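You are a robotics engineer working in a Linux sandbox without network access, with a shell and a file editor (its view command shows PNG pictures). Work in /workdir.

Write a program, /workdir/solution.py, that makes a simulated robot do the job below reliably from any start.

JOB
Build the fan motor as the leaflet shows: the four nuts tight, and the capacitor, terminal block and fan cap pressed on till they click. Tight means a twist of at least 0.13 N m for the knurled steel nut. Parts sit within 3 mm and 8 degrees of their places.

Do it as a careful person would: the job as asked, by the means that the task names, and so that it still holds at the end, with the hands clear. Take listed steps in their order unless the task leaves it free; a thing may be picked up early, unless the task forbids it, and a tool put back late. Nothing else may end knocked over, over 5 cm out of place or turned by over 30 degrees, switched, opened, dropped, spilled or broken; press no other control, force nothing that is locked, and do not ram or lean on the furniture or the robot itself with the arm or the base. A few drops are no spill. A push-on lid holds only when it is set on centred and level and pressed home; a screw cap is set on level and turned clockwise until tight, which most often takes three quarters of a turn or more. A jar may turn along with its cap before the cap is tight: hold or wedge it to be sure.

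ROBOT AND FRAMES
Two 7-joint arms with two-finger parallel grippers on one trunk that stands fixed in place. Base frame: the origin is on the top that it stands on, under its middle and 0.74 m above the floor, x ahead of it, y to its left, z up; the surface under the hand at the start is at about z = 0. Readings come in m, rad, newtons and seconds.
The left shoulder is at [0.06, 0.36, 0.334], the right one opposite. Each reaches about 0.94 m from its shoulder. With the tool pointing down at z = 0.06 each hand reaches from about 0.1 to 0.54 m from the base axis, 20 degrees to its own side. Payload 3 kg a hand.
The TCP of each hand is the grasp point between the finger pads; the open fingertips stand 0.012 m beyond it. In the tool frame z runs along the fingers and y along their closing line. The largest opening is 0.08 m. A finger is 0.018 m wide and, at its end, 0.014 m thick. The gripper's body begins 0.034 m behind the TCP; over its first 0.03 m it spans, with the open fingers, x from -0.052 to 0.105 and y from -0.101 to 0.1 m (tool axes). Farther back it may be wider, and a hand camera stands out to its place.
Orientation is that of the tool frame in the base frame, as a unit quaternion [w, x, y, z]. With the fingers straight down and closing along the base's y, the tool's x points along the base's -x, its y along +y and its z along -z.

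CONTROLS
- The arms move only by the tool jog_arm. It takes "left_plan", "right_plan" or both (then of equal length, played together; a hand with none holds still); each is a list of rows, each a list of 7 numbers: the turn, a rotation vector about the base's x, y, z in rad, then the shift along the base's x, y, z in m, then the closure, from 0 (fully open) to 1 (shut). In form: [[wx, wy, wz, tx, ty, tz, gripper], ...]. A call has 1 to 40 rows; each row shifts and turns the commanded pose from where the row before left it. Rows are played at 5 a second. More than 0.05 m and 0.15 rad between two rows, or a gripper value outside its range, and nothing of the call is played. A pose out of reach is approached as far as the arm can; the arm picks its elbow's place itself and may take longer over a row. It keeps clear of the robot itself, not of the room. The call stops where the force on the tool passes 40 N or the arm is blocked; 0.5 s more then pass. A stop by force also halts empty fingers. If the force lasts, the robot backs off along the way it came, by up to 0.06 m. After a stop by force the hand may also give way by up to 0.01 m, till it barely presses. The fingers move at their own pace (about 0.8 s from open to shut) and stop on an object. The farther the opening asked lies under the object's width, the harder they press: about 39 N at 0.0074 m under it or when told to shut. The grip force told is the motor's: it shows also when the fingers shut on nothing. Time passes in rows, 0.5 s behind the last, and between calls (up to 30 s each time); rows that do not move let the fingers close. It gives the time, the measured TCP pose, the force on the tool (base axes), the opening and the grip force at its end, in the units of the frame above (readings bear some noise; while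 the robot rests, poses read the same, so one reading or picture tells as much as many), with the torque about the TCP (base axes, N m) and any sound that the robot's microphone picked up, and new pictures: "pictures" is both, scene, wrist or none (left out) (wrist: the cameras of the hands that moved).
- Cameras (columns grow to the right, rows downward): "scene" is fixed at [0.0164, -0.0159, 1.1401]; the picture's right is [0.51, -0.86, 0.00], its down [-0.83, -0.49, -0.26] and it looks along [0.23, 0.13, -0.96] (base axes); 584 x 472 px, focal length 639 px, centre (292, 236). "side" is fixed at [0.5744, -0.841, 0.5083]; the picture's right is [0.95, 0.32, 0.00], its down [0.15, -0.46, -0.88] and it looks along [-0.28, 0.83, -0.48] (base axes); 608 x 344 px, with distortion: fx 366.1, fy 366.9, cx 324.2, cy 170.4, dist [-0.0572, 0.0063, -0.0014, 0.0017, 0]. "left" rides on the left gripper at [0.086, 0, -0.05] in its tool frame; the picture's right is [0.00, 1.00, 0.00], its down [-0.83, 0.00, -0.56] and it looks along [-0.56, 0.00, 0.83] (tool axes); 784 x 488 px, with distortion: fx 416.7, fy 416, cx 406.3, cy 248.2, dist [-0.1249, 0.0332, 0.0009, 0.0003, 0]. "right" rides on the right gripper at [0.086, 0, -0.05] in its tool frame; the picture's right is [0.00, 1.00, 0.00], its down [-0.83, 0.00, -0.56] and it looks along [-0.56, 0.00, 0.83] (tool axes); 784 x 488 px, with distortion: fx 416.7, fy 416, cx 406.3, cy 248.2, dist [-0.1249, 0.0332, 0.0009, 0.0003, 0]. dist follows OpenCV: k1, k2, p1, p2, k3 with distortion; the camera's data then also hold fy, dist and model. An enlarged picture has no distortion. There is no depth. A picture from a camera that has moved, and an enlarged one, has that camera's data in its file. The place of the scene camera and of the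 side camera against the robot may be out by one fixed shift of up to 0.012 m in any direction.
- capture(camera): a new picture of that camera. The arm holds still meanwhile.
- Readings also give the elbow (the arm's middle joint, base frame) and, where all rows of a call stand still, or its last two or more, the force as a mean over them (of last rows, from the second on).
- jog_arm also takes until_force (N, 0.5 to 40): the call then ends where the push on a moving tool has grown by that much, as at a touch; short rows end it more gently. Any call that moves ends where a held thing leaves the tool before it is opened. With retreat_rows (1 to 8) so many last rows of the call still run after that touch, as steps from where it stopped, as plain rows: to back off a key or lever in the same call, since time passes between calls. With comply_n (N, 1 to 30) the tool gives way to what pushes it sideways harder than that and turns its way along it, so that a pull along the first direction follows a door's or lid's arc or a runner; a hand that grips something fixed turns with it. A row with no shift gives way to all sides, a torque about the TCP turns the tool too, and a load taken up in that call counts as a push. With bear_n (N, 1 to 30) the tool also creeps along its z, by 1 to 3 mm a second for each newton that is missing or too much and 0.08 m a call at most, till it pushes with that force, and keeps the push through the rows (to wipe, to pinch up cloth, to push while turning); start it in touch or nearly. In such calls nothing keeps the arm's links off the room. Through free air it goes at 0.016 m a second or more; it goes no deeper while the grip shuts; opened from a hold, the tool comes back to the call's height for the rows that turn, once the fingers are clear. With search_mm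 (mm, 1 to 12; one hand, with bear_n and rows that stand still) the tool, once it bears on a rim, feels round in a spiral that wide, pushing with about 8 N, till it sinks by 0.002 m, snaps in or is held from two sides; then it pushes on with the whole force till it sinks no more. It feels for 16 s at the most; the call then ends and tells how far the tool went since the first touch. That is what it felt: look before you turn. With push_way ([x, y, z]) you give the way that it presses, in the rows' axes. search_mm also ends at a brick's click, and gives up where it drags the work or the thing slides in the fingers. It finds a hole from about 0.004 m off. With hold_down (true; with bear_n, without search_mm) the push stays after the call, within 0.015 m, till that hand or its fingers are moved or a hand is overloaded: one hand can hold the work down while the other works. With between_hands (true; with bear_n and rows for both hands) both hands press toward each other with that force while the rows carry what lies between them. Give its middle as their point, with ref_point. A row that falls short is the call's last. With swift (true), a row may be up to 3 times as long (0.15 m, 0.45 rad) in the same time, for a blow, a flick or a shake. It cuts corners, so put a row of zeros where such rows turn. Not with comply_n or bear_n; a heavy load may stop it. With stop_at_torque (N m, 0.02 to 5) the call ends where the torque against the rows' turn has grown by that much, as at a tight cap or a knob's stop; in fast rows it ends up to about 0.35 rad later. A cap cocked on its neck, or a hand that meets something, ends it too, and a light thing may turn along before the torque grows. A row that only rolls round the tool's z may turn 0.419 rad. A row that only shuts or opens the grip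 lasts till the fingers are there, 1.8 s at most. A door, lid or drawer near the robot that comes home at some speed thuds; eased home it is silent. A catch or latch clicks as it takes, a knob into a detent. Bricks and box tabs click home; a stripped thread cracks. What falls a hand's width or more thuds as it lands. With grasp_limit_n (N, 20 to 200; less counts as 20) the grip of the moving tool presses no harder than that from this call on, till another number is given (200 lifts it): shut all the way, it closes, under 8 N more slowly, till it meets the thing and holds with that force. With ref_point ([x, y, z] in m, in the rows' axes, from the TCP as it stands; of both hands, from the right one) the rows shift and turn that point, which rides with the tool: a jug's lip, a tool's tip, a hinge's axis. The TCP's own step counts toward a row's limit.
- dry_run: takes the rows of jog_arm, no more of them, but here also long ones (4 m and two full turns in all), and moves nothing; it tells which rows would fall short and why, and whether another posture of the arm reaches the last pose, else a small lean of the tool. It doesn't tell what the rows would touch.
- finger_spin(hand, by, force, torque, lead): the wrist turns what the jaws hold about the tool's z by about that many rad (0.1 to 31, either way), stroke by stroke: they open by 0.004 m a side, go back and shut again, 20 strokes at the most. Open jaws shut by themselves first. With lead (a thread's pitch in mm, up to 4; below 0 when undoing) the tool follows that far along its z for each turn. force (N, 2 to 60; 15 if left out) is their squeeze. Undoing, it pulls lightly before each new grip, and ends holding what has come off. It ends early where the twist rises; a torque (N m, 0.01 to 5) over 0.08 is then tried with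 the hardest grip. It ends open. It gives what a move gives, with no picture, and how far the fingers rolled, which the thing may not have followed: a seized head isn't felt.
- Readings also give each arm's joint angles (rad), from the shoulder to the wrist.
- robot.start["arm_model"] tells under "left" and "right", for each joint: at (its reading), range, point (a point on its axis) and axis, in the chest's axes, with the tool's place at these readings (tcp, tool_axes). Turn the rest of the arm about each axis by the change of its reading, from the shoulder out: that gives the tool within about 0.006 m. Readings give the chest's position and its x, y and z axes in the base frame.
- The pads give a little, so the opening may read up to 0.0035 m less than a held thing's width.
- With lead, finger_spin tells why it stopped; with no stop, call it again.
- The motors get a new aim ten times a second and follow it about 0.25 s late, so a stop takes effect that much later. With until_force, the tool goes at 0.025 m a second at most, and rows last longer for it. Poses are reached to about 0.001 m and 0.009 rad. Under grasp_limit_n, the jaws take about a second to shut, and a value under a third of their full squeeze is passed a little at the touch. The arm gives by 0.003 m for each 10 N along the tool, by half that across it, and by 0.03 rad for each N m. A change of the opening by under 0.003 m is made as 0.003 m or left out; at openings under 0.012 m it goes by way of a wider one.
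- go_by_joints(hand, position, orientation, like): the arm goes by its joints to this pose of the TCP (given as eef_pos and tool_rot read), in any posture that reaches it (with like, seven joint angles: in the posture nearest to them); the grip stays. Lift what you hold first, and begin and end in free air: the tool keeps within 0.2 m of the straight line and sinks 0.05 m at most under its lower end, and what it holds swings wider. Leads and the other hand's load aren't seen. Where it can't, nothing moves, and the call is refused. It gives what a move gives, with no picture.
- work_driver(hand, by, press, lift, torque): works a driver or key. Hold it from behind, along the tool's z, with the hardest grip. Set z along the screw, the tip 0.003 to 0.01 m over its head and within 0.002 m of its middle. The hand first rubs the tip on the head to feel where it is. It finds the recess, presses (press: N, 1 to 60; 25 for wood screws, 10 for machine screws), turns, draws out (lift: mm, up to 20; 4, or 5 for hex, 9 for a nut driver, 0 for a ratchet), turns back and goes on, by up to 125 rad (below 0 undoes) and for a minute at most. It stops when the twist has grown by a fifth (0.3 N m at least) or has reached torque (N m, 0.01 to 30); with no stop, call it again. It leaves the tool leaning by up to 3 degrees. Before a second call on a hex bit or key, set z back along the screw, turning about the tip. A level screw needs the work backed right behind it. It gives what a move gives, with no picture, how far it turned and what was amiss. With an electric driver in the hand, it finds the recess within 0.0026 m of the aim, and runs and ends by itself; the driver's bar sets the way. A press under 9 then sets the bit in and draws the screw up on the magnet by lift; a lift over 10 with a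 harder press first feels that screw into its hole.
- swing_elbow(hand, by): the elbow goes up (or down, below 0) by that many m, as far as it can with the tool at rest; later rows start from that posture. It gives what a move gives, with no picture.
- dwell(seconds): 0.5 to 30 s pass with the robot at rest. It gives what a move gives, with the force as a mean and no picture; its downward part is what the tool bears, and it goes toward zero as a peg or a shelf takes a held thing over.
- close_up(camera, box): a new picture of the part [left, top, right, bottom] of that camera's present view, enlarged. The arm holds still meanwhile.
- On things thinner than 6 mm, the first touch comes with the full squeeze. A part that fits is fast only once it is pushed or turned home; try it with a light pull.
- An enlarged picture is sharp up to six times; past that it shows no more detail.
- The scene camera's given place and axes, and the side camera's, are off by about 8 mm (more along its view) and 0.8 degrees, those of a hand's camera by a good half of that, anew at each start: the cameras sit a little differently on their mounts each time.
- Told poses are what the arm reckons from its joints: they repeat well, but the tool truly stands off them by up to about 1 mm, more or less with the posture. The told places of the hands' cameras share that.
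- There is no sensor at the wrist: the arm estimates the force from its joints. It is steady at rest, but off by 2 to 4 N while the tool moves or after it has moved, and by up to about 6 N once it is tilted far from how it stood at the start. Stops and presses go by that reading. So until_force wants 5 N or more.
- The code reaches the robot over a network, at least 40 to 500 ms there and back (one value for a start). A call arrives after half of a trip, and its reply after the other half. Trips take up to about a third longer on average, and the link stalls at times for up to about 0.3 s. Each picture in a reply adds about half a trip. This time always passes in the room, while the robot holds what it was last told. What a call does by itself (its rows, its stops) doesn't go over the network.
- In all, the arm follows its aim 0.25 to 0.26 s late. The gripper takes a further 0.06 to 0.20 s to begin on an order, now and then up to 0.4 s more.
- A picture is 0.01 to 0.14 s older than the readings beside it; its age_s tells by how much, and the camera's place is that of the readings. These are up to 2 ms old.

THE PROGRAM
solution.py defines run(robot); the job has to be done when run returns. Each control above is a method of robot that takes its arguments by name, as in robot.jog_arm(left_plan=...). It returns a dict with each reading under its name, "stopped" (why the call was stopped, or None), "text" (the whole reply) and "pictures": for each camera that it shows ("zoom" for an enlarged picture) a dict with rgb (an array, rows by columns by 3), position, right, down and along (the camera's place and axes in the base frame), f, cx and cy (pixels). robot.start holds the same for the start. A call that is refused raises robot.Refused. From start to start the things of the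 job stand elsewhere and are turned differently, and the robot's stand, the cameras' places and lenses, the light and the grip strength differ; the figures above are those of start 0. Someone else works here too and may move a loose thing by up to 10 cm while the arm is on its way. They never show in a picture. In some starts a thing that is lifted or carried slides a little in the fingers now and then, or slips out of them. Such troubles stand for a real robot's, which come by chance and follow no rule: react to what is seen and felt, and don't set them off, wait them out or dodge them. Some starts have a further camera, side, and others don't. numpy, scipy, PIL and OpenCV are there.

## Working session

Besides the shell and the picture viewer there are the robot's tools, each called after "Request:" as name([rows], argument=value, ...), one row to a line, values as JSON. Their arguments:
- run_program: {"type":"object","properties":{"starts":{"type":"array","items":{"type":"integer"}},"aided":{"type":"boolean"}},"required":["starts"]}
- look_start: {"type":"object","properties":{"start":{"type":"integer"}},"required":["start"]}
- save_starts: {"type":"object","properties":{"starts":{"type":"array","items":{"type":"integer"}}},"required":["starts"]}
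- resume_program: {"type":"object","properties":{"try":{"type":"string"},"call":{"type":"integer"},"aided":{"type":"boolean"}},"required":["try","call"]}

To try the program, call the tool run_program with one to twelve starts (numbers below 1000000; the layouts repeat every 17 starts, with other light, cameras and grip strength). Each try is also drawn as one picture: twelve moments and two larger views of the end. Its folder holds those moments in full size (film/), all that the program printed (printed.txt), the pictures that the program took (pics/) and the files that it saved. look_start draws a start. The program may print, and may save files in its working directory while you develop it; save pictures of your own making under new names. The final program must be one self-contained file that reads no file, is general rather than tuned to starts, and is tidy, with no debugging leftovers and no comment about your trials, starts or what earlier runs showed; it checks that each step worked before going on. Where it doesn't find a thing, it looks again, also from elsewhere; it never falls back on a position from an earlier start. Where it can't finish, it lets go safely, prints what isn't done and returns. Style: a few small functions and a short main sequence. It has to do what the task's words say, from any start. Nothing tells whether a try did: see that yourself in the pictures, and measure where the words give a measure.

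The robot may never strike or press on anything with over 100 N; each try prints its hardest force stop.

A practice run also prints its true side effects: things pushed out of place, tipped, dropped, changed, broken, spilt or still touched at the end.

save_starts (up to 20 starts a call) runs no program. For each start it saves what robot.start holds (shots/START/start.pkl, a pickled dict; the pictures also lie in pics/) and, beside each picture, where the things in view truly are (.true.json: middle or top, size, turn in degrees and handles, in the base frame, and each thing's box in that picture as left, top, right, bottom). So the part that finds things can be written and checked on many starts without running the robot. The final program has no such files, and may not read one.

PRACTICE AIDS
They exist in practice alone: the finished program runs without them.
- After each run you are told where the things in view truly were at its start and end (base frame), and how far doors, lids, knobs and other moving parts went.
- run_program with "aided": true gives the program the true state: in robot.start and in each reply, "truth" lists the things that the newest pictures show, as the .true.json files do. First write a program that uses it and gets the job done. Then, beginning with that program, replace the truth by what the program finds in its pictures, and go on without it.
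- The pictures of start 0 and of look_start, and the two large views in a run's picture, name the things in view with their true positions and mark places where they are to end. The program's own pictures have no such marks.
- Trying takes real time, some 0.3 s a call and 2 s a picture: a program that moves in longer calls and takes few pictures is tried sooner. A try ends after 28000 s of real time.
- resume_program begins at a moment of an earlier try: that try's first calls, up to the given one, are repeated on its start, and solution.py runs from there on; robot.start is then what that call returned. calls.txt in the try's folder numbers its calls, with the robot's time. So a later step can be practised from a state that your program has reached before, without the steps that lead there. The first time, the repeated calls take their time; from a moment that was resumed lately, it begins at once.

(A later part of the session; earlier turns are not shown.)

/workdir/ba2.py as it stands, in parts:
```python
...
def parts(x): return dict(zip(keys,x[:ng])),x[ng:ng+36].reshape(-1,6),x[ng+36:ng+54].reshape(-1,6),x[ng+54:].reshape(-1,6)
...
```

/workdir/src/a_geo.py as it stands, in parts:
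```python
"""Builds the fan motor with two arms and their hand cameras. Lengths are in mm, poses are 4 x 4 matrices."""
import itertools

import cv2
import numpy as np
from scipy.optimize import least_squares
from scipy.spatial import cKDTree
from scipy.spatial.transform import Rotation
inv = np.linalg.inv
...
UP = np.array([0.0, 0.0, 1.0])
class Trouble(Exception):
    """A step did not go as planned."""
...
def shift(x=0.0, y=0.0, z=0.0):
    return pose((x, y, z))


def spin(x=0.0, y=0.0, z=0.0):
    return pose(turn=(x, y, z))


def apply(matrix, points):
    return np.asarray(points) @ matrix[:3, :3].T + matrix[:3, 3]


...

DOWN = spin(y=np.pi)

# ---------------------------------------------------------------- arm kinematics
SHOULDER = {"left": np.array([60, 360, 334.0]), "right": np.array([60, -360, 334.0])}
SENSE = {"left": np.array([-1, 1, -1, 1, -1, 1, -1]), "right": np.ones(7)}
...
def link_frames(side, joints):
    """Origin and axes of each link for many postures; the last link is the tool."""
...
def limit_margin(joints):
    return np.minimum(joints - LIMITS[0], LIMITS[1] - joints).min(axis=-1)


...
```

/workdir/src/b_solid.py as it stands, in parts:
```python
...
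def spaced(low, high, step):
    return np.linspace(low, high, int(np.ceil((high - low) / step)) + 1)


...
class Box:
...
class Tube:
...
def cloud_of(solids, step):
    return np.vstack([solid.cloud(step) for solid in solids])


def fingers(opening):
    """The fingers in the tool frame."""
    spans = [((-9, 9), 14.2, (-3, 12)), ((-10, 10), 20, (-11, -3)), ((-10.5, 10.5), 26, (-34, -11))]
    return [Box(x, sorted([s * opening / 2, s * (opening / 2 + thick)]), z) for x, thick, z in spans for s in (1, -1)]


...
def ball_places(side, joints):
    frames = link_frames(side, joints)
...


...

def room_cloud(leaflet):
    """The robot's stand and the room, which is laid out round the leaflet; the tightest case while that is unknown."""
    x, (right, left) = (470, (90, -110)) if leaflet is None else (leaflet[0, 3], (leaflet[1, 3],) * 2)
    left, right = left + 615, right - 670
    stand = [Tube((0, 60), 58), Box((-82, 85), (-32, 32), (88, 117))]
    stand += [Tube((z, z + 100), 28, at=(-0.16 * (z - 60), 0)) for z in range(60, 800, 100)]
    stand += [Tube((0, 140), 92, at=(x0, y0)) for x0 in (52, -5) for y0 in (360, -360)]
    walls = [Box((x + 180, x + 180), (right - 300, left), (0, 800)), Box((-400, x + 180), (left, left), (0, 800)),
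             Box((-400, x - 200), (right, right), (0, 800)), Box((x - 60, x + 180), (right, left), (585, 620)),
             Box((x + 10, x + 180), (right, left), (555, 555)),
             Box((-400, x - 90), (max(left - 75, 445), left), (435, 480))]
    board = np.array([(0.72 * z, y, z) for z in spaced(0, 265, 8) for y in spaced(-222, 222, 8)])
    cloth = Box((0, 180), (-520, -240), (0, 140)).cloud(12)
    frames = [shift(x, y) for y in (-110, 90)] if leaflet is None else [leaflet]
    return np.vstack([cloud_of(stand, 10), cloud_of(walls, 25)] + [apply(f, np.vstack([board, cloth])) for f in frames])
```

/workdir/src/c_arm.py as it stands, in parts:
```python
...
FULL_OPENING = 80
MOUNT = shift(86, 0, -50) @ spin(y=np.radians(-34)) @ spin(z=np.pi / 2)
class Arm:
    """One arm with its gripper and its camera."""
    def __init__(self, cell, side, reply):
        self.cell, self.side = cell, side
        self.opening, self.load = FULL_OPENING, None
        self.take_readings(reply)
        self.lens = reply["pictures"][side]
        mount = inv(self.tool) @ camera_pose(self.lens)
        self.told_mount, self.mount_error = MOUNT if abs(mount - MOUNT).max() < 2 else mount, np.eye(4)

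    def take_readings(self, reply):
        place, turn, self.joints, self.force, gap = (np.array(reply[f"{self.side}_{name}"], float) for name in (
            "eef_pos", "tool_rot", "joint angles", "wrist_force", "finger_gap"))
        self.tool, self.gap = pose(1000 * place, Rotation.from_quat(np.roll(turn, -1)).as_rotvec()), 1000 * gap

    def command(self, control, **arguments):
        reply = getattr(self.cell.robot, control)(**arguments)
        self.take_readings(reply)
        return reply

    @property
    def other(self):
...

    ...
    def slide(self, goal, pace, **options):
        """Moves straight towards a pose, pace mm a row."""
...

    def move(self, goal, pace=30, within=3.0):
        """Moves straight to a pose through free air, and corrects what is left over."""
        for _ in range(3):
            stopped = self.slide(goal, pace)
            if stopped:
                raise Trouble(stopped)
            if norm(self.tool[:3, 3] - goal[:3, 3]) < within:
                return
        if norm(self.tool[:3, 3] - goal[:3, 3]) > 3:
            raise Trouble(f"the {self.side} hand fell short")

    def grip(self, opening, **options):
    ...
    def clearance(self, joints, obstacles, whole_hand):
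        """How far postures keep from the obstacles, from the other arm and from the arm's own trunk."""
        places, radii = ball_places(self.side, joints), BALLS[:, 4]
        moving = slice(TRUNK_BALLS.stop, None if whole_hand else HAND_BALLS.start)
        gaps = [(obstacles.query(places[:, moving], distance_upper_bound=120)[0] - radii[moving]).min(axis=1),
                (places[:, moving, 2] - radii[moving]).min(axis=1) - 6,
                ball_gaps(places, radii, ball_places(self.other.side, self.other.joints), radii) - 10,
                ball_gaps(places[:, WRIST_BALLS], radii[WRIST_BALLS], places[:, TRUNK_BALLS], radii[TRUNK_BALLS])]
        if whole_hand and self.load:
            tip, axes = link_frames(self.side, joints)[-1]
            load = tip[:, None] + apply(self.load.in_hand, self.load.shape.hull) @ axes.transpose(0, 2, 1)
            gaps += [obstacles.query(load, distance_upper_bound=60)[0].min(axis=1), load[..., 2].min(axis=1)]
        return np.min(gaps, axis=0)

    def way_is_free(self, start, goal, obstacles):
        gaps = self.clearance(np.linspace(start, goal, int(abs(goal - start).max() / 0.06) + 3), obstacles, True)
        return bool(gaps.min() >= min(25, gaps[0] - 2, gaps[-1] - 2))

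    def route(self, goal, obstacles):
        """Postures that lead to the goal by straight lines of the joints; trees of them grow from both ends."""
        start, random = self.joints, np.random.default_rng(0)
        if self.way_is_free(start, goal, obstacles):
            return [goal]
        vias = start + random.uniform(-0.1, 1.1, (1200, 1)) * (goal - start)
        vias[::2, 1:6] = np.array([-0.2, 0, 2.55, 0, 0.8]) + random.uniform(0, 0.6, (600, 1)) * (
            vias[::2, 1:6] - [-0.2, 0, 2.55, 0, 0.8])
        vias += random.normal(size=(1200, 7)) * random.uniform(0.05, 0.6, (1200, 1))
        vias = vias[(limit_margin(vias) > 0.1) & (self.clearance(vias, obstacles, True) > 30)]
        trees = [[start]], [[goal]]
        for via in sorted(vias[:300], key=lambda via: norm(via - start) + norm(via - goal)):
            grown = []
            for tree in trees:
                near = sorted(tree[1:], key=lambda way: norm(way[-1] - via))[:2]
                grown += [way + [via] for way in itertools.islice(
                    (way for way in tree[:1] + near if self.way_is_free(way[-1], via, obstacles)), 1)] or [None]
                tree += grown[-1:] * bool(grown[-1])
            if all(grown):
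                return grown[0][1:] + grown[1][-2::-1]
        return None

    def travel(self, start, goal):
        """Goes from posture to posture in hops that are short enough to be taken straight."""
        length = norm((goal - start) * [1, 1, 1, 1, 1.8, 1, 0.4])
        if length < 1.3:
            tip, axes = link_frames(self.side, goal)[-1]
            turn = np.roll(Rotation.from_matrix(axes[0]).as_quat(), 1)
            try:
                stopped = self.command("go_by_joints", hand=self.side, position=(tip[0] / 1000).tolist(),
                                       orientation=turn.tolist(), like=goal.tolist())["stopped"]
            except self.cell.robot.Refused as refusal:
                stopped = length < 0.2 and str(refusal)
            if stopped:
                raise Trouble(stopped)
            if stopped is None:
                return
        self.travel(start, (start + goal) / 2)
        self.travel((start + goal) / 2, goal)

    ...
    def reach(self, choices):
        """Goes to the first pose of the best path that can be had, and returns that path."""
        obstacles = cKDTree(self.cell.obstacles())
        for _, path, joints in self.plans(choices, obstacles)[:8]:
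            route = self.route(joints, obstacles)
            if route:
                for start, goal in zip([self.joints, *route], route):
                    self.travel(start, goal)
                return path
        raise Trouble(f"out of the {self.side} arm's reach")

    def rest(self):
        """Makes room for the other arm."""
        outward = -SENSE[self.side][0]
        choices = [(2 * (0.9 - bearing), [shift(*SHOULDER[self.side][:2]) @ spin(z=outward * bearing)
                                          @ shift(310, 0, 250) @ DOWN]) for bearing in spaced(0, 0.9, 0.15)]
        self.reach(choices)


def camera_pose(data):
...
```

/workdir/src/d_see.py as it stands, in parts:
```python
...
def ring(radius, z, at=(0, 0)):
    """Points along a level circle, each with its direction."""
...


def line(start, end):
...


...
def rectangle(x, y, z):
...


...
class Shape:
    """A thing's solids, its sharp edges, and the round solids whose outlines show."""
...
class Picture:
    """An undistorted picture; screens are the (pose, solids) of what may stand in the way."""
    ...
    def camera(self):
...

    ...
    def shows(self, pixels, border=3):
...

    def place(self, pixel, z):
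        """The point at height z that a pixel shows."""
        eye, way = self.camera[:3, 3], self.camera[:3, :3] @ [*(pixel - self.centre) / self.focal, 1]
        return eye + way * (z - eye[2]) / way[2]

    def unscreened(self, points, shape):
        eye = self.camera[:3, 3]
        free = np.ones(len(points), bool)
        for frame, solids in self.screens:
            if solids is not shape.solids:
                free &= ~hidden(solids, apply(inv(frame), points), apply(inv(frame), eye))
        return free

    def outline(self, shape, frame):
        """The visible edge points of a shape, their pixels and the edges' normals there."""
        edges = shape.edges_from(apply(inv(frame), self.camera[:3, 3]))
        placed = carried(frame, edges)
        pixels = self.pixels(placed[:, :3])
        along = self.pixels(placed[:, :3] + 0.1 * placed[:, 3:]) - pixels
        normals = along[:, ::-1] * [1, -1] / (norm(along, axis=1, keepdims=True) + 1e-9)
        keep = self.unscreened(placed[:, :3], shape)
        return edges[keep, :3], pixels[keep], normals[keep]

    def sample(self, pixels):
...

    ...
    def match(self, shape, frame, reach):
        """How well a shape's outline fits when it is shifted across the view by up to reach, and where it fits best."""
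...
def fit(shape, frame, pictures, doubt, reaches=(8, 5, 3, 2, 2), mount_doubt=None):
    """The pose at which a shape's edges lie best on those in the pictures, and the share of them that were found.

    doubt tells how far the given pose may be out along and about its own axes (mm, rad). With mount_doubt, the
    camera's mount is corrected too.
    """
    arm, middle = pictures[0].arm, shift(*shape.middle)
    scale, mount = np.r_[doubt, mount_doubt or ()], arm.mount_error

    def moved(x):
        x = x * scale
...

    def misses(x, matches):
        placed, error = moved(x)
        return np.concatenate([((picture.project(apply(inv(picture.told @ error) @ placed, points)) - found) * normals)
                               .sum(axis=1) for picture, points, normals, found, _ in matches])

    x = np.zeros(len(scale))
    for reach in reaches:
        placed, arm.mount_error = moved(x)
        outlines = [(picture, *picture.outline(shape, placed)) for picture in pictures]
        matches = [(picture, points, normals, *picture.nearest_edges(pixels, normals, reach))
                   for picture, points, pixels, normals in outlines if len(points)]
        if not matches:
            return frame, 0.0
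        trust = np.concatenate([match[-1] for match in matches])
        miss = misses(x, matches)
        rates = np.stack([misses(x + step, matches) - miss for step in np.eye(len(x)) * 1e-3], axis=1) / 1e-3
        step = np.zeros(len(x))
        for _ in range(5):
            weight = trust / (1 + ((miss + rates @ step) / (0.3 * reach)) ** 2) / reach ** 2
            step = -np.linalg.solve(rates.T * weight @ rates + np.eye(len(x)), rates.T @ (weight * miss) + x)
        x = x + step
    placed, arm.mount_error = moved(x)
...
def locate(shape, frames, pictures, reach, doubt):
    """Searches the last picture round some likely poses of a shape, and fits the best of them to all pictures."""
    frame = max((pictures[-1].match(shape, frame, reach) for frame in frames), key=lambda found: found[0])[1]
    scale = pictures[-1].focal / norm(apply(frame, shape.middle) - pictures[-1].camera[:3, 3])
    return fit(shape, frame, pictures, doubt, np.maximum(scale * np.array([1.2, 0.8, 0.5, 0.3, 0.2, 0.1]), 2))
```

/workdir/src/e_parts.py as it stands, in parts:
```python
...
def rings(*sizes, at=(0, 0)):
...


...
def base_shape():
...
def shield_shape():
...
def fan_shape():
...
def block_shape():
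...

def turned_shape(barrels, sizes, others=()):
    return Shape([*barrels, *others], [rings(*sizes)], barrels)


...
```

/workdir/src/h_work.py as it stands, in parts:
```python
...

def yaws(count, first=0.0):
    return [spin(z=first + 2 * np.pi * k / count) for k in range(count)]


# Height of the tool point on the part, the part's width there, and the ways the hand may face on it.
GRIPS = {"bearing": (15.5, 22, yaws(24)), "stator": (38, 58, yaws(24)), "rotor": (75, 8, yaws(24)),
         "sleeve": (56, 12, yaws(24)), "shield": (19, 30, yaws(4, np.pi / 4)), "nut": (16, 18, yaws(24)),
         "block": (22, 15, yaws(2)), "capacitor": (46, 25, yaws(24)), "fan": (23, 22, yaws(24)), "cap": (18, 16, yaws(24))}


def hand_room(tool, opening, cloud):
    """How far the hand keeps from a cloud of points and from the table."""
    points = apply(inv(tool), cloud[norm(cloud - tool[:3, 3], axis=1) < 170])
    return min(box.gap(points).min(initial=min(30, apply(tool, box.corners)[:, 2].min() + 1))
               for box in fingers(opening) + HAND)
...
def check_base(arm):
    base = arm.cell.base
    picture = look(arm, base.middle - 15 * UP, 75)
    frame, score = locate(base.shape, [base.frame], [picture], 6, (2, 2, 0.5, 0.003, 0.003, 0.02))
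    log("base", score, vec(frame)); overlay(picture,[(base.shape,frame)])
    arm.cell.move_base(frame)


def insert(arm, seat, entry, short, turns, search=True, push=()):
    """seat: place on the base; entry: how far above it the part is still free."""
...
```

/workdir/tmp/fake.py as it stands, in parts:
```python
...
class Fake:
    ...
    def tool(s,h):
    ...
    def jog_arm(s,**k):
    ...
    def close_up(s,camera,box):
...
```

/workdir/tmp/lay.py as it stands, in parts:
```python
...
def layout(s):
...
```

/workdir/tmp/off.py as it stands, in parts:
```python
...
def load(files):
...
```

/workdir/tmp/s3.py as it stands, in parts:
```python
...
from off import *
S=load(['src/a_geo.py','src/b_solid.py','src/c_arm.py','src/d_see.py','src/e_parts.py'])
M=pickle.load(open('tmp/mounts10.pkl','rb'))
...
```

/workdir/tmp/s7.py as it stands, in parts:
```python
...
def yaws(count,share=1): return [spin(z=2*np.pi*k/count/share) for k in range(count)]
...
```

View /workdir/tmp/m.png

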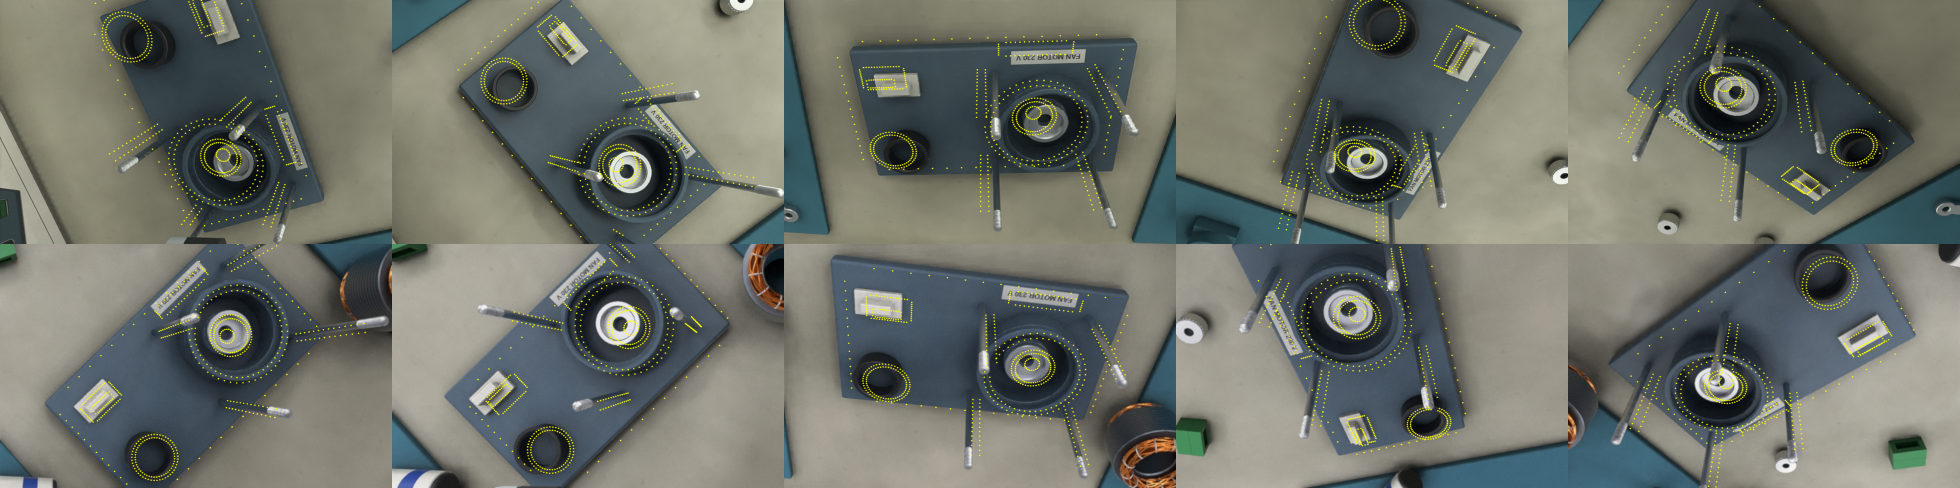

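```bash
cd /workdir && cp -r src tmp/src_old && python3 - <<'EOF'
import re
def sub(f,a,b,n=1):
    s=open(f).read(); assert a in s,(f,a); open(f,'w').write(s.replace(a,b,n))
f='src/a_geo.py'
sub(f,'from scipy.optimize import least_squares\n','')
sub(f,'import itertools\n','import itertools\nfrom dataclasses import dataclass\n')
sub(f,'''DOWN = spin(y=np.pi)
''','''def yaws(count, first=0.0):
    return [spin(z=first + 2 * np.pi * k / count) for k in range(count)]


def about(point, turn):
    return shift(*point) @ turn @ shift(*-point)


def level(frame, z):
    return shift(*frame[:2, 3], z) @ spin(z=np.arctan2(frame[1, 0], frame[0, 0]))


DOWN = spin(y=np.pi)
''')
f='src/b_solid.py'
s=open(f).read(); a=s.index('def room_cloud')
s=s[:a]+'''def room_cloud(leaflet=None):
    """The robot's stand and the room, which is laid out round the leaflet; the tightest case while that is unknown."""
    frames = [shift(470, y) for y in (-120, 0, 120)] if leaflet is None else [level(leaflet, 0)]
    x, left, right = frames[0][0, 3], frames[0][1, 3] + 610, frames[-1][1, 3] - 660
    stand = [Tube((0, 60), 58), Box((-82, 85), (-32, 32), (88, 117))]
    stand += [Tube((z, z + 100), 28, at=(-0.16 * (z - 60), 0)) for z in range(60, 800, 100)]
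    stand += [Tube((0, 140), 92, at=(x0, y0)) for x0 in (52, -5) for y0 in (360, -360)]
    walls = [Box((x + 180, x + 180), (right - 300, left), (0, 800)), Box((-400, x + 180), (left, left), (0, 800)),
             Box((-400, x - 200), (right, right), (0, 800)), Box((x - 60, x + 180), (right, left), (585, 620)),
             Box((x + 10, x + 180), (right, left), (555, 555)),
             Box((-400, x - 90), (max(left - 90, 445), left), (435, 480))]
    board = np.array([(0.58 * z - 8, y, z) for z in spaced(0, 280, 7) for y in spaced(-218, 218, 7)])
    cloth = Box((0, 180), (-520, -240), (0, 140)).cloud(8)
    return np.vstack([cloud_of(stand, 8), cloud_of(walls, 25)] + [apply(f, np.vstack([board, cloth])) for f in frames])

'''
open(f,'w').write(s)

f='src/c_arm.py'
sub(f,'''        self.opening, self.load = FULL_OPENING, None
        self.take_readings(reply)
        self.lens = reply["pictures"][side]
''','''        self.opening, self.load, self.heard = FULL_OPENING, None, ""
        self.take_readings(reply)
        self.lens, self.parked = reply["pictures"][side], self.joints
''')
sub(f,'''        place, turn, self.joints, self.force, gap = (np.array(reply[f"{self.side}_{name}"], float) for name in (
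            "eef_pos", "tool_rot", "joint angles", "wrist_force", "finger_gap"))
''','''        place, turn, self.joints, gap = (np.array(reply[f"{self.side}_{name}"], float)
                                         for name in ("eef_pos", "tool_rot", "joint angles", "finger_gap"))
''')
sub(f,'''        reply = getattr(self.cell.robot, control)(**arguments)
        self.take_readings(reply)
''','''        reply = getattr(self.cell.robot, control)(**arguments)
        self.take_readings(reply)
        self.heard += str(reply.get("heard", ""))
''')
sub(f,'''    def move(self, goal, pace=30, within=3.0):
        """Moves straight to a pose through free air, and corrects what is left over."""
        for _ in range(3):
            stopped = self.slide(goal, pace)
            if stopped:
                raise Trouble(stopped)
            if norm(self.tool[:3, 3] - goal[:3, 3]) < within:
                return
        if norm(self.tool[:3, 3] - goal[:3, 3]) > 3:
            raise Trouble(f"the {self.side} hand fell short")
''','''    def distance(self, goal):
        return norm(self.tool[:3, 3] - goal[:3, 3])

    def move(self, goal, pace=30):
        """Moves straight to a pose through free air."""
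        for _ in range(2):
            stopped = self.slide(goal, pace)
            if stopped:
                raise Trouble(stopped)
            if self.distance(goal) < 4:
                return
        raise Trouble(f"the {self.side} hand fell short")
''')
sub(f,'ball_places(self.other.side, self.other.joints)','ball_places(self.other.side, self.other.parked)')
sub(f,'''        gaps = self.clearance(np.linspace(start, goal, int(abs(goal - start).max() / 0.06) + 3), obstacles, True)
        return bool(gaps.min() >= min(25, gaps[0] - 2, gaps[-1] - 2))
''','''        joints = np.linspace(start, goal, int(abs(goal - start).max() / 0.06) + 3)
        heights = link_frames(self.side, joints)[-1][0][:, 2]
        if heights.min() < min(heights[0], heights[-1], 180) - 20:
            return False
        gaps = self.clearance(joints, obstacles, True)
        return bool(gaps.min() >= min(25, gaps[0] - 2, gaps[-1] - 2))
''')
s=open(f).read(); a=s.index('    def route'); b=s.index('    def travel')
s=s[:a]+'''    def vias(self, goal, obstacles):
        """Free postures scattered round the way to the goal, half of them drawn towards an upright one."""
        random, upright = np.random.default_rng(0), np.array([-0.2, 0, 2.55, 0, 0.8])
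        vias = self.joints + random.uniform(-0.1, 1.1, (1600, 1)) * (goal - self.joints)
        vias[::2, 1:6] += random.uniform(0.4, 1, (800, 1)) * (upright - vias[::2, 1:6])
        vias += random.normal(size=(1600, 7)) * random.uniform(0.05, 0.6, (1600, 1))
        vias = vias[(limit_margin(vias) > 0.1) & (link_frames(self.side, vias)[-1][0][:, 2] > 150)]
        vias = vias[self.clearance(vias, obstacles, True) > 30][:250]
        return sorted(vias, key=lambda via: norm(via - self.joints) + norm(via - goal))

    def route(self, goal, obstacles):
        """Postures that lead to the goal by straight lines of the joints; trees of ways grow from both ends."""
        if self.way_is_free(self.joints, goal, obstacles):
            return [goal]
        trees = [[self.joints]], [[goal]]
        for via in self.vias(goal, obstacles):
            for tree in trees:
                near = tree[:1] + sorted(tree[1:], key=lambda way: norm(way[-1] - via))[:2]
                tree += itertools.islice((way + [via] for way in near if self.way_is_free(way[-1], via, obstacles)), 1)
            forth, back = trees[0][-1], trees[1][-1]
            if forth[-1] is back[-1]:
                return forth[1:] + back[-2::-1]
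        return None

'''+s[b:]
open(f,'w').write(s)
sub(f,'''        """Goes to the first pose of the best path that can be had, and returns that path."""
        obstacles = cKDTree(self.cell.obstacles())
''','''        """Goes to the first pose of the best path that can be had, and returns that path."""
        obstacles = cKDTree(self.cell.obstacles())
''')
sub(f,'''        self.reach(choices)
''','''        self.reach(choices)
        self.parked = self.joints
''')

f='src/d_see.py'
sub(f,'''    def unscreened(self, points, shape):
        eye = self.camera[:3, 3]
        free = np.ones(len(points), bool)
        for frame, solids in self.screens:
            if solids is not shape.solids:
''','''    def unscreened(self, points, own_solids=None):
        eye = self.camera[:3, 3]
        free = np.ones(len(points), bool)
        for frame, solids in self.screens:
            if solids is not own_solids:
''')
sub(f,'keep = self.unscreened(placed[:, :3], shape)','keep = self.unscreened(placed[:, :3], shape.solids)')
sub(f,'''    def place(self, pixel, z):''','''    def faces(self, point, border=10):
        ahead = apply(inv(self.camera), point)[2] > 60
        return ahead and self.shows(self.pixels(point), border)[0]

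    def place(self, pixel, z):''')
sub(f,'''    """The pose at which a shape's edges lie best on those in the pictures, and the share of them that were found.
''','''    """The pose at which a shape's edges lie best on those in the pictures, and the share found in the last picture.
''')
sub(f,'''        if not matches:
            return frame, 0.0
''','''        if not matches or matches[-1][0] is not pictures[-1]:
            return frame, 0.0
''')
sub(f,'''    placed, arm.mount_error = moved(x)
    return placed, float(np.mean(trust * (abs(misses(x, matches)) < 1.5)))


''','''    placed, arm.mount_error = moved(x)
    picture, _, _, found, trust = matches[-1]
    return placed, float(trust @ (abs(misses(x, matches[-1:])) < 1.5) / max(picture.shows(found).sum(), 30))

''')
sub(f,'''np.maximum(scale * np.array([1.2, 0.8, 0.5, 0.3, 0.2, 0.1]), 2))
''','''np.maximum(scale * np.array([1.2, 0.8, 0.5, 0.3, 0.2, 0.1]), 2))

''')

f='src/e_parts.py'
s=open(f).read(); a=s.index('def turned_shape')
s=s[:a]+'''def leaflet_shape():
    rows = [line((x, y, 0), (x, y + 100, 0)) for x in (0, 94) for y in (-200, -100, 0, 100)]
    columns = [line((x, y, 0), (x + 87, y, 0)) for x in (7, 94) for y in (-210, -40, 121, 210)]
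    return Shape([Box((0, 300), (-210, 210), (-4, 0))], rows + columns + 2 * [rectangle((12, 79), (-180, -61), 0)])


def turned_shape(barrels, sizes, others=()):
    return Shape([*barrels, *others], [rings(*sizes)], barrels)


AXIS, SOCKET, HEADER = (-35, 0), (62, 24), (62, -28)
STUDS = [(AXIS[0] + x, y) for x, y in ((-34, -34), (34, 34), (-34, 34), (34, -34))]
LEAFLET = leaflet_shape()
STAND = turned_shape([], [(18.3, 24), (15.7, 24), (4.3, 9)], [Tube((0, 25), 18.3, 15.7), Tube((0, 6), 25)])
BEARING = turned_shape([Tube((0, 7), 11, 4.3)], [(r, z) for r in (4.7, 6.2, 9.4, 10.55) for z in (0, 7)])
STATOR = turned_shape([Tube((10, 36.4), 28.9, 15.9)],
                      [(28.8, 36.15), (15.9, 36.3), (28.8, 10.3), (15.1, 10.9), (25.4, 40.2), (17.1, 40.8)],
                      [Tube((0, 10), 24, 18.5), Tube((36.5, 46), 24, 18.5)])
ROTOR = turned_shape([Tube((14.2, 38.7), 14.7), Tube((42, 78.9), 3.9), Tube((78.9, 102), 3), Tube((0, 11), 3.9)],
                     [(13.45, 41.85), (14.7, 38.6), (14.65, 14.1), (3.87, 78.7), (2.1, 103), (13.4, 11)],
                     [Tube((11, 41.75), 13.4), Tube((102, 103), 2)])
SLEEVE = turned_shape([Tube((0.6, 55.4), 6, 2.8)], [(6, 55.4), (2.7, 55.1), (6, 0.5), (2.7, 0.9)],
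                      [Tube((0, 56), 5, 3.8)])
NUT = turned_shape([Tube((4.3, 12.6), 9, 3)], [(8.5, 12.9), (2.85, 12.5), (9, 4.3), (6.3, 0), (2.85, 0.3)],
                   [Tube((0, 13), 6, 3.2)])
CAP = turned_shape([Tube((0, 12), 8)], [(8, 11.9), (6, 13.9), (8.1, 0.4), (3.1, 0)], [Tube((12, 14), 6)])
CAPACITOR = turned_shape([Tube((1, 45), 12.5)], [(12.55, 25.6), (12.55, 35.6), (12.5, 0.6), (11.9, 45.7), (10.6, 48.7)],
                         [Tube((0, 49), 11)])
UPRIGHT, LYING, INVERTED = np.eye(4), spin(y=np.pi / 2), spin(y=np.pi)


@dataclass(eq=False)
class Kind:
    shape: Shape
    tips: tuple              # the ways it can rest, the usual one first
    grip: float = 0          # height of the tool point when it is held upright
    width: float = 0         # between the fingers
    count: int = 1
    symmetry: int = 0        # how often it looks the same in a turn; 0 if it is round
    facings: tuple = tuple(yaws(24))
    tint: tuple = (0, 0)     # the shares of it that look red and green


ANY_WAY = (UPRIGHT, LYING, INVERTED)
KINDS = {
    "base": Kind(base_shape(), (UPRIGHT,), symmetry=1),
    "fan": Kind(fan_shape(), (UPRIGHT, INVERTED), 23, 22, symmetry=5),
    "shield": Kind(shield_shape(), (UPRIGHT, INVERTED), 19, 30, symmetry=4, facings=yaws(4, np.pi / 4)),
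    "stator": Kind(STATOR, (UPRIGHT, LYING), 38, 58, tint=(0.25, 0)),
    "block": Kind(block_shape(), (LYING @ spin(z=np.pi / 2), *ANY_WAY), 22, 15, symmetry=2, facings=yaws(2), tint=(0, 0.9)),
    "cap": Kind(CAP, ANY_WAY, 18, 16, tint=(0.9, 0)),
    "bearing": Kind(BEARING, (UPRIGHT, LYING), 15.5, 22, count=2, tint=(0.35, 0)),
    "rotor": Kind(ROTOR, (UPRIGHT, LYING), 75, 8),
    "stand": Kind(STAND, (UPRIGHT,)),
    "capacitor": Kind(CAPACITOR, (LYING, UPRIGHT, INVERTED), 46, 25),
    "nut": Kind(NUT, ANY_WAY, 17.5, 18, count=4),
    "sleeve": Kind(SLEEVE, (UPRIGHT, LYING), 56, 12, count=4),
}

'''
open(f,'w').write(s)
EOF
cat > src/f_cell.py <<'EOF'

# ---------------------------------------------------------------- the work place

class Part:
    def __init__(self, name, frame):
        self.name, self.kind, self.shape, self.frame = name, KINDS[name], KINDS[name].shape, frame
        self.built = name == "base"
        self.in_hand = self.as_seen = None

    @property
    def middle(self):
        return apply(self.frame, self.shape.middle)

    @property
    def cloud(self):
        return apply(self.frame, self.shape.cloud)


def unfold(robot):
    """Brings both hands in front of their shoulders, clear of the shelf."""
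    plans = {}
    for side, shoulder in SHOULDER.items():
        step = np.array([350, shoulder[1], 250]) / 1000 - robot.start[f"{side}_eef_pos"]
        plans[f"{side}_plan"] = [[0, 0, 0, *map(float, step / 14), 0]] * 14 + [[0] * 7] * 3
    return robot.jog_arm(**plans, pictures="wrist")


class Cell:
    """The robot and what is known about the things round it."""

    def __init__(self, robot):
        self.robot, self.room, self.parts, self.flat = robot, room_cloud(), [], []
        self.unseen = Box((0, 650), (-650, 700), (110, 110)).cloud(15)
        reply = unfold(robot)
        self.arms, self.at_work = [Arm(self, side, reply) for side in SHOULDER], None

    def named(self, name):
        return [part for part in self.parts if part.name == name]

    @property
    def base(self):
        return self.named("base")[0]

    def standing(self, but=None):
        return [part for part in self.parts if part is not but and part.in_hand is None]

    def obstacles(self, but=None):
        return np.vstack([self.room, self.unseen] + [part.cloud for part in self.standing(but)])

    def call_on(self, arm):
        """Gives the table to one arm."""
        if self.at_work is not arm:
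            arm.other.rest()
            self.at_work = arm

    def arms_for(self, place):
        return sorted(self.arms, key=lambda arm: abs(norm((place - SHOULDER[arm.side])[:2]) - 430))

    def move_base(self, frame):
        change = frame @ inv(self.base.frame)
        for part in self.parts:
            if part.built:
                part.frame = change @ part.frame


def look(arm, centre, radius):
    """An enlarged picture of what lies within a radius of a point."""
    lens, cell = arm.lens, arm.cell
    seen = apply(inv(arm.tool @ arm.told_mount @ arm.mount_error), centre)
    corners = seen + [[-1.6 * radius, -radius, 0], [1.6 * radius, radius, 0]]
    corners[:, :2] = np.clip(corners[:, :2] / seen[2], -1.2, 1.2) * seen[2]
    matrix = np.array([[lens["f"], 0, lens["cx"]], [0, lens["fy"], lens["cy"]], [0, 0, 1]])
    pixels = cv2.projectPoints(corners, np.zeros(3), np.zeros(3), matrix, np.array(lens["dist"]))[0].reshape(2, 2)
    size = np.array(lens["rgb"].shape[1::-1])
    half = np.clip((pixels[1] - pixels[0]) / 2, size / 12, size / 2)
    middle = np.clip(pixels.mean(axis=0), half, size - half)
    data = cell.robot.close_up(camera=arm.side, box=[int(v) for v in (*middle - half, *middle + half)])["pictures"]["zoom"]
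    arm.tool = camera_pose(data) @ inv(arm.told_mount)
    screens = [(arm.tool, fingers(arm.gap))] + [(part.frame, part.shape.solids) for part in cell.standing()
                                                if norm(part.middle - centre) < radius + 120]
    if arm.load:
        screens.append((arm.tool @ arm.load.in_hand, arm.load.shape.solids))
    return Picture(data, arm, screens)


def view_pose(arm, centre, yaw, pitch, distance):
    turned = spin(z=yaw) @ spin(y=pitch) @ DOWN
    return shift(*centre - apply(turned @ arm.told_mount, [0, 0, distance])) @ turned


def view(arm, centre, radius=500, distance=350, yaw=0.0, pitch=0.6, aside=0.0):
    """A list of one picture of a point from about the given side, or an empty one if the arm cannot get there."""
    bearing, mirror = np.arctan2(*(centre - SHOULDER[arm.side])[1::-1]), SENSE[arm.side][0]
    changes = itertools.product((0, -0.4, 0.4), (0, 0.15, -0.15, 0.3, -0.3), (0, 30, -30), (0, -50, 50, -100, 100))
    try:
        arm.cell.call_on(arm)
        arm.reach([(2 * abs(turn) + 3 * abs(tip) + abs(back) / 60 + abs(step) / 40,
                    [view_pose(arm, centre, bearing + mirror * (yaw + turn), pitch + tip, distance + back)
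                     @ shift(y=mirror * (aside + step))]) for turn, tip, back, step in changes])
    except Trouble:
        return []
    return [look(arm, centre, radius)]


def calibrate(arm):
    """Finds how the camera sits on the hand from several views of the base."""
    base, pictures = arm.cell.base, []
    for yaw, pitch, aside in ((0, 0.6, 100), (0, 0.6, -100), (-0.9, 0, 0), (1.1, 0, 0), (3.0, 0, 0)):
        pictures += view(arm, base.middle - 15 * UP, 80, 250, yaw, pitch, aside)
    frame = base.frame
    for reach in (25, 15, 8):
        steps = [(picture.match(base.shape, frame, reach)[1] - frame)[:3, 3] for picture in pictures]
        askew = np.mean([step @ picture.camera[:3, :3] for step, picture in zip(steps, pictures)], axis=0)
        arm.mount_error = arm.mount_error @ shift(*-askew)
        steps = [step - picture.camera[:3, :3] @ askew for step, picture in zip(steps, pictures)]
        frame = shift(*np.mean(steps, axis=0)[:2]) @ frame
    frame, _ = fit(base.shape, level(frame, 0), pictures, (3, 3, 1, 0.003, 0.003, 0.02), (16, 12, 8, 5, 3, 2, 2),
                   (4, 4, 6, 0.012, 0.012, 0.012))
    if len(pictures) < 3 or min(fit(base.shape, frame, [picture], (0.1,) * 3 + (0.001,) * 3, (2,))[1]
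                                for picture in pictures) < 0.5:
        raise Trouble(f"the {arm.side} camera could not be calibrated")
    arm.cell.move_base(frame)

EOF
cat > src/g_find.py <<'EOF'

# ---------------------------------------------------------------- finding the parts

def seeds(picture):
    """(strength, pixel) of the places at which edges run in many directions, as they do on small things."""
    field = picture.field(2) * norm(picture.field(2), axis=2, keepdims=True)
    mix = cv2.GaussianBlur(norm(field, axis=2), (0, 0), 3) - norm(cv2.GaussianBlur(field, (0, 0), 3), axis=2)
    peaks = (mix == cv2.dilate(mix, np.ones((11, 11)))) & (mix > 0.25)
    return zip(mix[peaks], 2.0 * np.argwhere(peaks)[:, ::-1])


def unexplained(cell, pictures):
    """(picture, pixel) of the seeds on the table that no known thing accounts for, the strongest first."""
    known, found = cKDTree(np.vstack([cell.room] + [part.cloud for part in cell.standing()])), []
    for picture in pictures:
        for strength, pixel in seeds(picture):
            ray = np.linspace(picture.place(pixel, 3), picture.place(pixel, 200), 70)
            if (picture.shows(pixel, 12) and -40 < ray[0, 0] < 700 and abs(ray[0, 1]) < 720
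                    and picture.unscreened(ray[:1]).all() and known.query(ray, distance_upper_bound=6)[0].min() > 6):
                found.append((strength, picture, pixel))
    return [seed[1:] for seed in sorted(found, key=lambda seed: -seed[0])]


def tint(picture, pixels):
    red, green, blue = picture.sample(pixels[None])[0].T
    return np.array([np.mean(0.72 * red > np.maximum(green, blue)), np.mean(0.8 * green > np.maximum(red, blue))])


def likeness(picture, kind, frame, reach):
    """How much the picture looks like a part near a pose, in outline and colour."""
    score, frame = picture.match(kind.shape, frame, reach)
    pixels = picture.pixels(apply(frame, kind.shape.cloud[::3]))
    return score - 0.5 * max(norm(tint(picture, pixels) - kind.tint) - 0.15, 0)


def rests(kind, tips, anchor):
    """Poses in which a part may rest on the table or on a mat, with its anchor over the origin."""
    frames = []
    for tip in tips:
        count = 48 if tip[2, 2] ** 2 < 0.5 else int(kind.shape.radius * kind.symmetry and 1.1 * kind.shape.radius + 20)
        turns = yaws(count)[:count // (max(kind.symmetry, 1) if tip[2, 2] ** 2 > 0.5 else 1) + 1] if count else [UPRIGHT]
        frames += [turn @ tip @ shift(*-anchor) for turn in turns]
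    return [shift(z=3 - apply(frame, kind.shape.hull)[:, 2].min()) @ frame for frame in frames]


def candidates(cell, name, pictures, tips, wanted):
    """Poses at which the pictures seem to show parts of a kind that are not known yet, the likeliest first."""
    kind, tried, found = KINDS[name], [], []
    anchor = np.array([*AXIS, 20.0]) if name == "base" else kind.shape.middle
    frames, reach = rests(kind, tips, anchor), np.clip(0.8 * kind.shape.radius, 10, 26)
    for picture, pixel in unexplained(cell, pictures):
        place = picture.place(pixel, apply(frames[0], anchor)[2])
        colours = tint(picture, pixel + ring(5, 0)[:, :2])
        if any(norm(place - other) < 10 for other in tried) or (np.subtract(kind.tint, colours) > 0.75).any():
            continue
        tried.append(place)
        starts = [shift(*picture.place(pixel, apply(frame, anchor)[2])[:2]) @ frame for frame in frames]
        (score, frame), start = max(((picture.match(kind.shape, start, reach), start) for start in starts),
                                    key=lambda trial: trial[0][0])
        if score > 0.3:
            found.append(cross_check(picture, pictures, kind, frame, anchor, apply(start, anchor)[2]))
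        if len(apart([frame for score, frame in found if score > 0.72], kind.shape)) >= wanted:
            break
    return apart([frame for score, frame in sorted(found, key=lambda trial: -trial[0]) if score > 0.42], kind.shape)


def cross_check(picture, pictures, kind, frame, anchor, z):
    """Sets a pose seen in one picture at the height at which the other pictures bear it out best."""
    seen, trials = apply(frame, anchor), []
    for height in (z - 3, z + 3, z + 10):
        place = picture.place(picture.pixels(seen)[0], height)
        score, placed = picture.match(kind.shape, shift(*place - seen) @ frame, 6)
        scores = sorted(likeness(other, kind, placed, 2 + 6 * (not other.arm.calibrated)) for other in pictures
                        if other is not picture and other.faces(place))
        own = likeness(picture, kind, placed, 1)
        trials.append(((own + max(scores + [own - 0.25])) / 2, placed))
    return max(trials, key=lambda trial: trial[0])


def apart(frames, shape):
    kept = []
    for frame in frames:
        if all(norm(apply(frame, shape.middle) - apply(other, shape.middle)) > 14 for other in kept):
            kept.append(frame)
    return kept


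def missing(cell):
    return [name for name, kind in KINDS.items() if len(cell.named(name)) < kind.count]


def add_parts(cell, names, pictures):
    """Adds the parts that the pictures show: first those that rest in the usual way, then any."""
    for name, usual in [(name, usual) for usual in (True, False) for name in names]:
        kind = KINDS[name]
        wanted, tips = kind.count - len(cell.named(name)), kind.tips[:1] if usual else kind.tips[1:]
        if wanted and tips:
            for frame in candidates(cell, name, pictures, tips, wanted)[:wanted]:
                cell.parts.append(Part(name, frame))
                for picture in pictures:
                    picture.screens.append((frame, kind.shape.solids))


def find_leaflet(pictures):
    frames = [shift(x, y, 6) @ spin(z=yaw) @ spin(y=np.radians(-60))
              for x in range(450, 551, 25) for y in range(-150, 151, 25) for yaw in (-0.03, 0, 0.03)]
    score, frame = max((picture.match(LEAFLET, frame, 16) for picture in pictures for frame in frames
                        if picture.faces(frame[:3, 3], 100)), key=lambda trial: trial[0], default=(0, None))
    return frame if score > 0.45 else None


def flat_spots(pictures):
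    """Places in front of the robot round which some picture shows no edge at all."""
    disc = np.vstack([ring(radius, 0)[:, :3] for radius in range(2, 40, 3)])
    spots = []
    for spot in itertools.product(range(130, 461, 15), range(-330, 331, 15), [3]):
        for picture in pictures:
            pixels = picture.pixels(disc + spot) if picture.faces(spot, 50) else None
            if pixels is not None and picture.shows(pixels).all():
                columns, rows = (pixels / 2).astype(int).T
                if norm(picture.field(2)[rows, columns], axis=1).max() < 0.7:
                    spots.append(np.array(spot, float))
                    break
    return spots


def tour(cell, yaw):
    """Pictures of the whole table."""
    return [picture for arm in sorted(cell.arms, key=lambda arm: arm is not cell.at_work)
            for x, y in ((430, 60), (430, 400), (200, 440), (190, 110))
            for picture in view(arm, np.array([x, -SENSE[arm.side][0] * y, 0.0]), yaw=yaw)]


def survey(cell):
    """Finds the leaflet and the base, calibrates the cameras on the base, and then finds the other parts."""
    pictures = []
    for yaw in (0, 0.9, -0.9):
        pictures += tour(cell, yaw)
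        cell.room = room_cloud(find_leaflet(pictures))
        add_parts(cell, ["base"], pictures)
        if cell.named("base"):
            for arm in sorted(cell.arms, key=lambda arm: arm is not cell.at_work):
                if not arm.calibrated:
                    calibrate(arm)
            add_parts(cell, missing(cell), pictures)
        if set(missing(cell)) <= {"stand"}:
            break
    if not cell.named("base"):
        raise Trouble("the base was not found")
    cell.flat, cell.unseen = flat_spots(pictures), np.zeros((0, 3))

EOF
python3 - <<'EOF'
def sub(f,a,b,n=1):
    s=open(f).read(); assert a in s,(f,a); open(f,'w').write(s.replace(a,b,n))
sub('/workdir/src/c_arm.py','''        self.told_mount, self.mount_error = MOUNT if abs(mount - MOUNT).max() < 2 else mount, np.eye(4)
''','''        self.told_mount = MOUNT if abs(mount - MOUNT).max() < 2 else mount
        self.mount_error, self.calibrated = np.eye(4), False
''')
sub('/workdir/src/f_cell.py','''    arm.cell.move_base(frame)
''','''    arm.cell.move_base(frame)
    arm.calibrated = True
''')
EOF
cat > tmp/s9.py <<'EOF'
import sys; sys.path.insert(0,'tmp')
from off import *
import time,lay
S=load(['src/%s.py'%n for n in 'a_geo b_solid c_arm d_see e_parts f_cell g_find'.split()])
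norm=S.norm
def run(st):
    log=pickle.load(open(f'runs/010_start{st}/log.pkl','rb')); arms,P=pictures(S,log)
    cell=S.Cell.__new__(S.Cell); cell.room=S.room_cloud(); cell.parts=[]; cell.arms=list(arms.values()); cell.at_work=None
    for a in arms.values(): a.calibrated=False; a.cell=cell
    tours=[[p for p in P if p.tag=='survey'],[],[]]
    S.tour=lambda c,y: tours.pop(0)
    Q={h:[p for p in P if p.tag=='base' and p.arm.side==h] for h in arms}
    S.view=lambda arm,*a: [Q[arm.side].pop(0)] if Q[arm.side] else []
    t0=time.time(); scores=[]
    cc=S.cross_check; cand=S.candidates
    def cross(*a):
        r=cc(*a); scores.append(r); return r
    txt=[]
    def cands(cell,name,pics,tips,wanted):
        scores.clear(); t=time.time(); r=cand(cell,name,pics,tips,wanted); sh=S.KINDS[name].shape
        sc=sorted(scores,key=lambda x:-x[0]); fs=S.apart([f for _,f in sc],sh); ss=[s for s,f in sc if any(f is g for g in fs)]
        txt.append('%s%s[%.0fs] '%(name,'' if tips[0] is S.KINDS[name].tips[0] else '*',time.time()-t)+' '.join(('| ' if i==wanted else '')+'%.2f'%s for i,s in enumerate(ss[:wanted+1]))); return r
    S.cross_check=cross; S.candidates=cands
    try: S.survey(cell)
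    finally: S.cross_check=cc; S.candidates=cand
    T=lay.layout(st); truth={k.split()[-1]:np.array(list(v)) for k,v in T.items()}
    err=[(p.name,int(norm(truth[p.name]-p.middle,axis=1).min())) for p in cell.parts if p.name in truth]
    print(st,'%.0fs'%(time.time()-t0),'missing',S.missing(cell),'flat',len(cell.flat),'far',[e for e in err if e[1]>5],'\n    ','; '.join(txt),flush=True)
    pickle.dump(dict(parts=[(p.name,p.frame) for p in cell.parts],flat=cell.flat,room=cell.room),open(f'tmp/found{st}.pkl','wb'))
for st in map(int,sys.argv[1:]): run(st)
EOF
export OMP_NUM_THREADS=1 OPENBLAS_NUM_THREADS=1; (python3 tmp/s9.py 5 12 0 1 3 > tmp/a.txt 2>&1 &  python3 tmp/s9.py 7 15 4 9 13 > tmp/b.txt 2>&1; wait); cat tmp/a.txt tmp/b.txt
```

```text
Still running in the background as job /tmp/bash_jobs.1000/7e5b058c1f09 (pid 4228).
```

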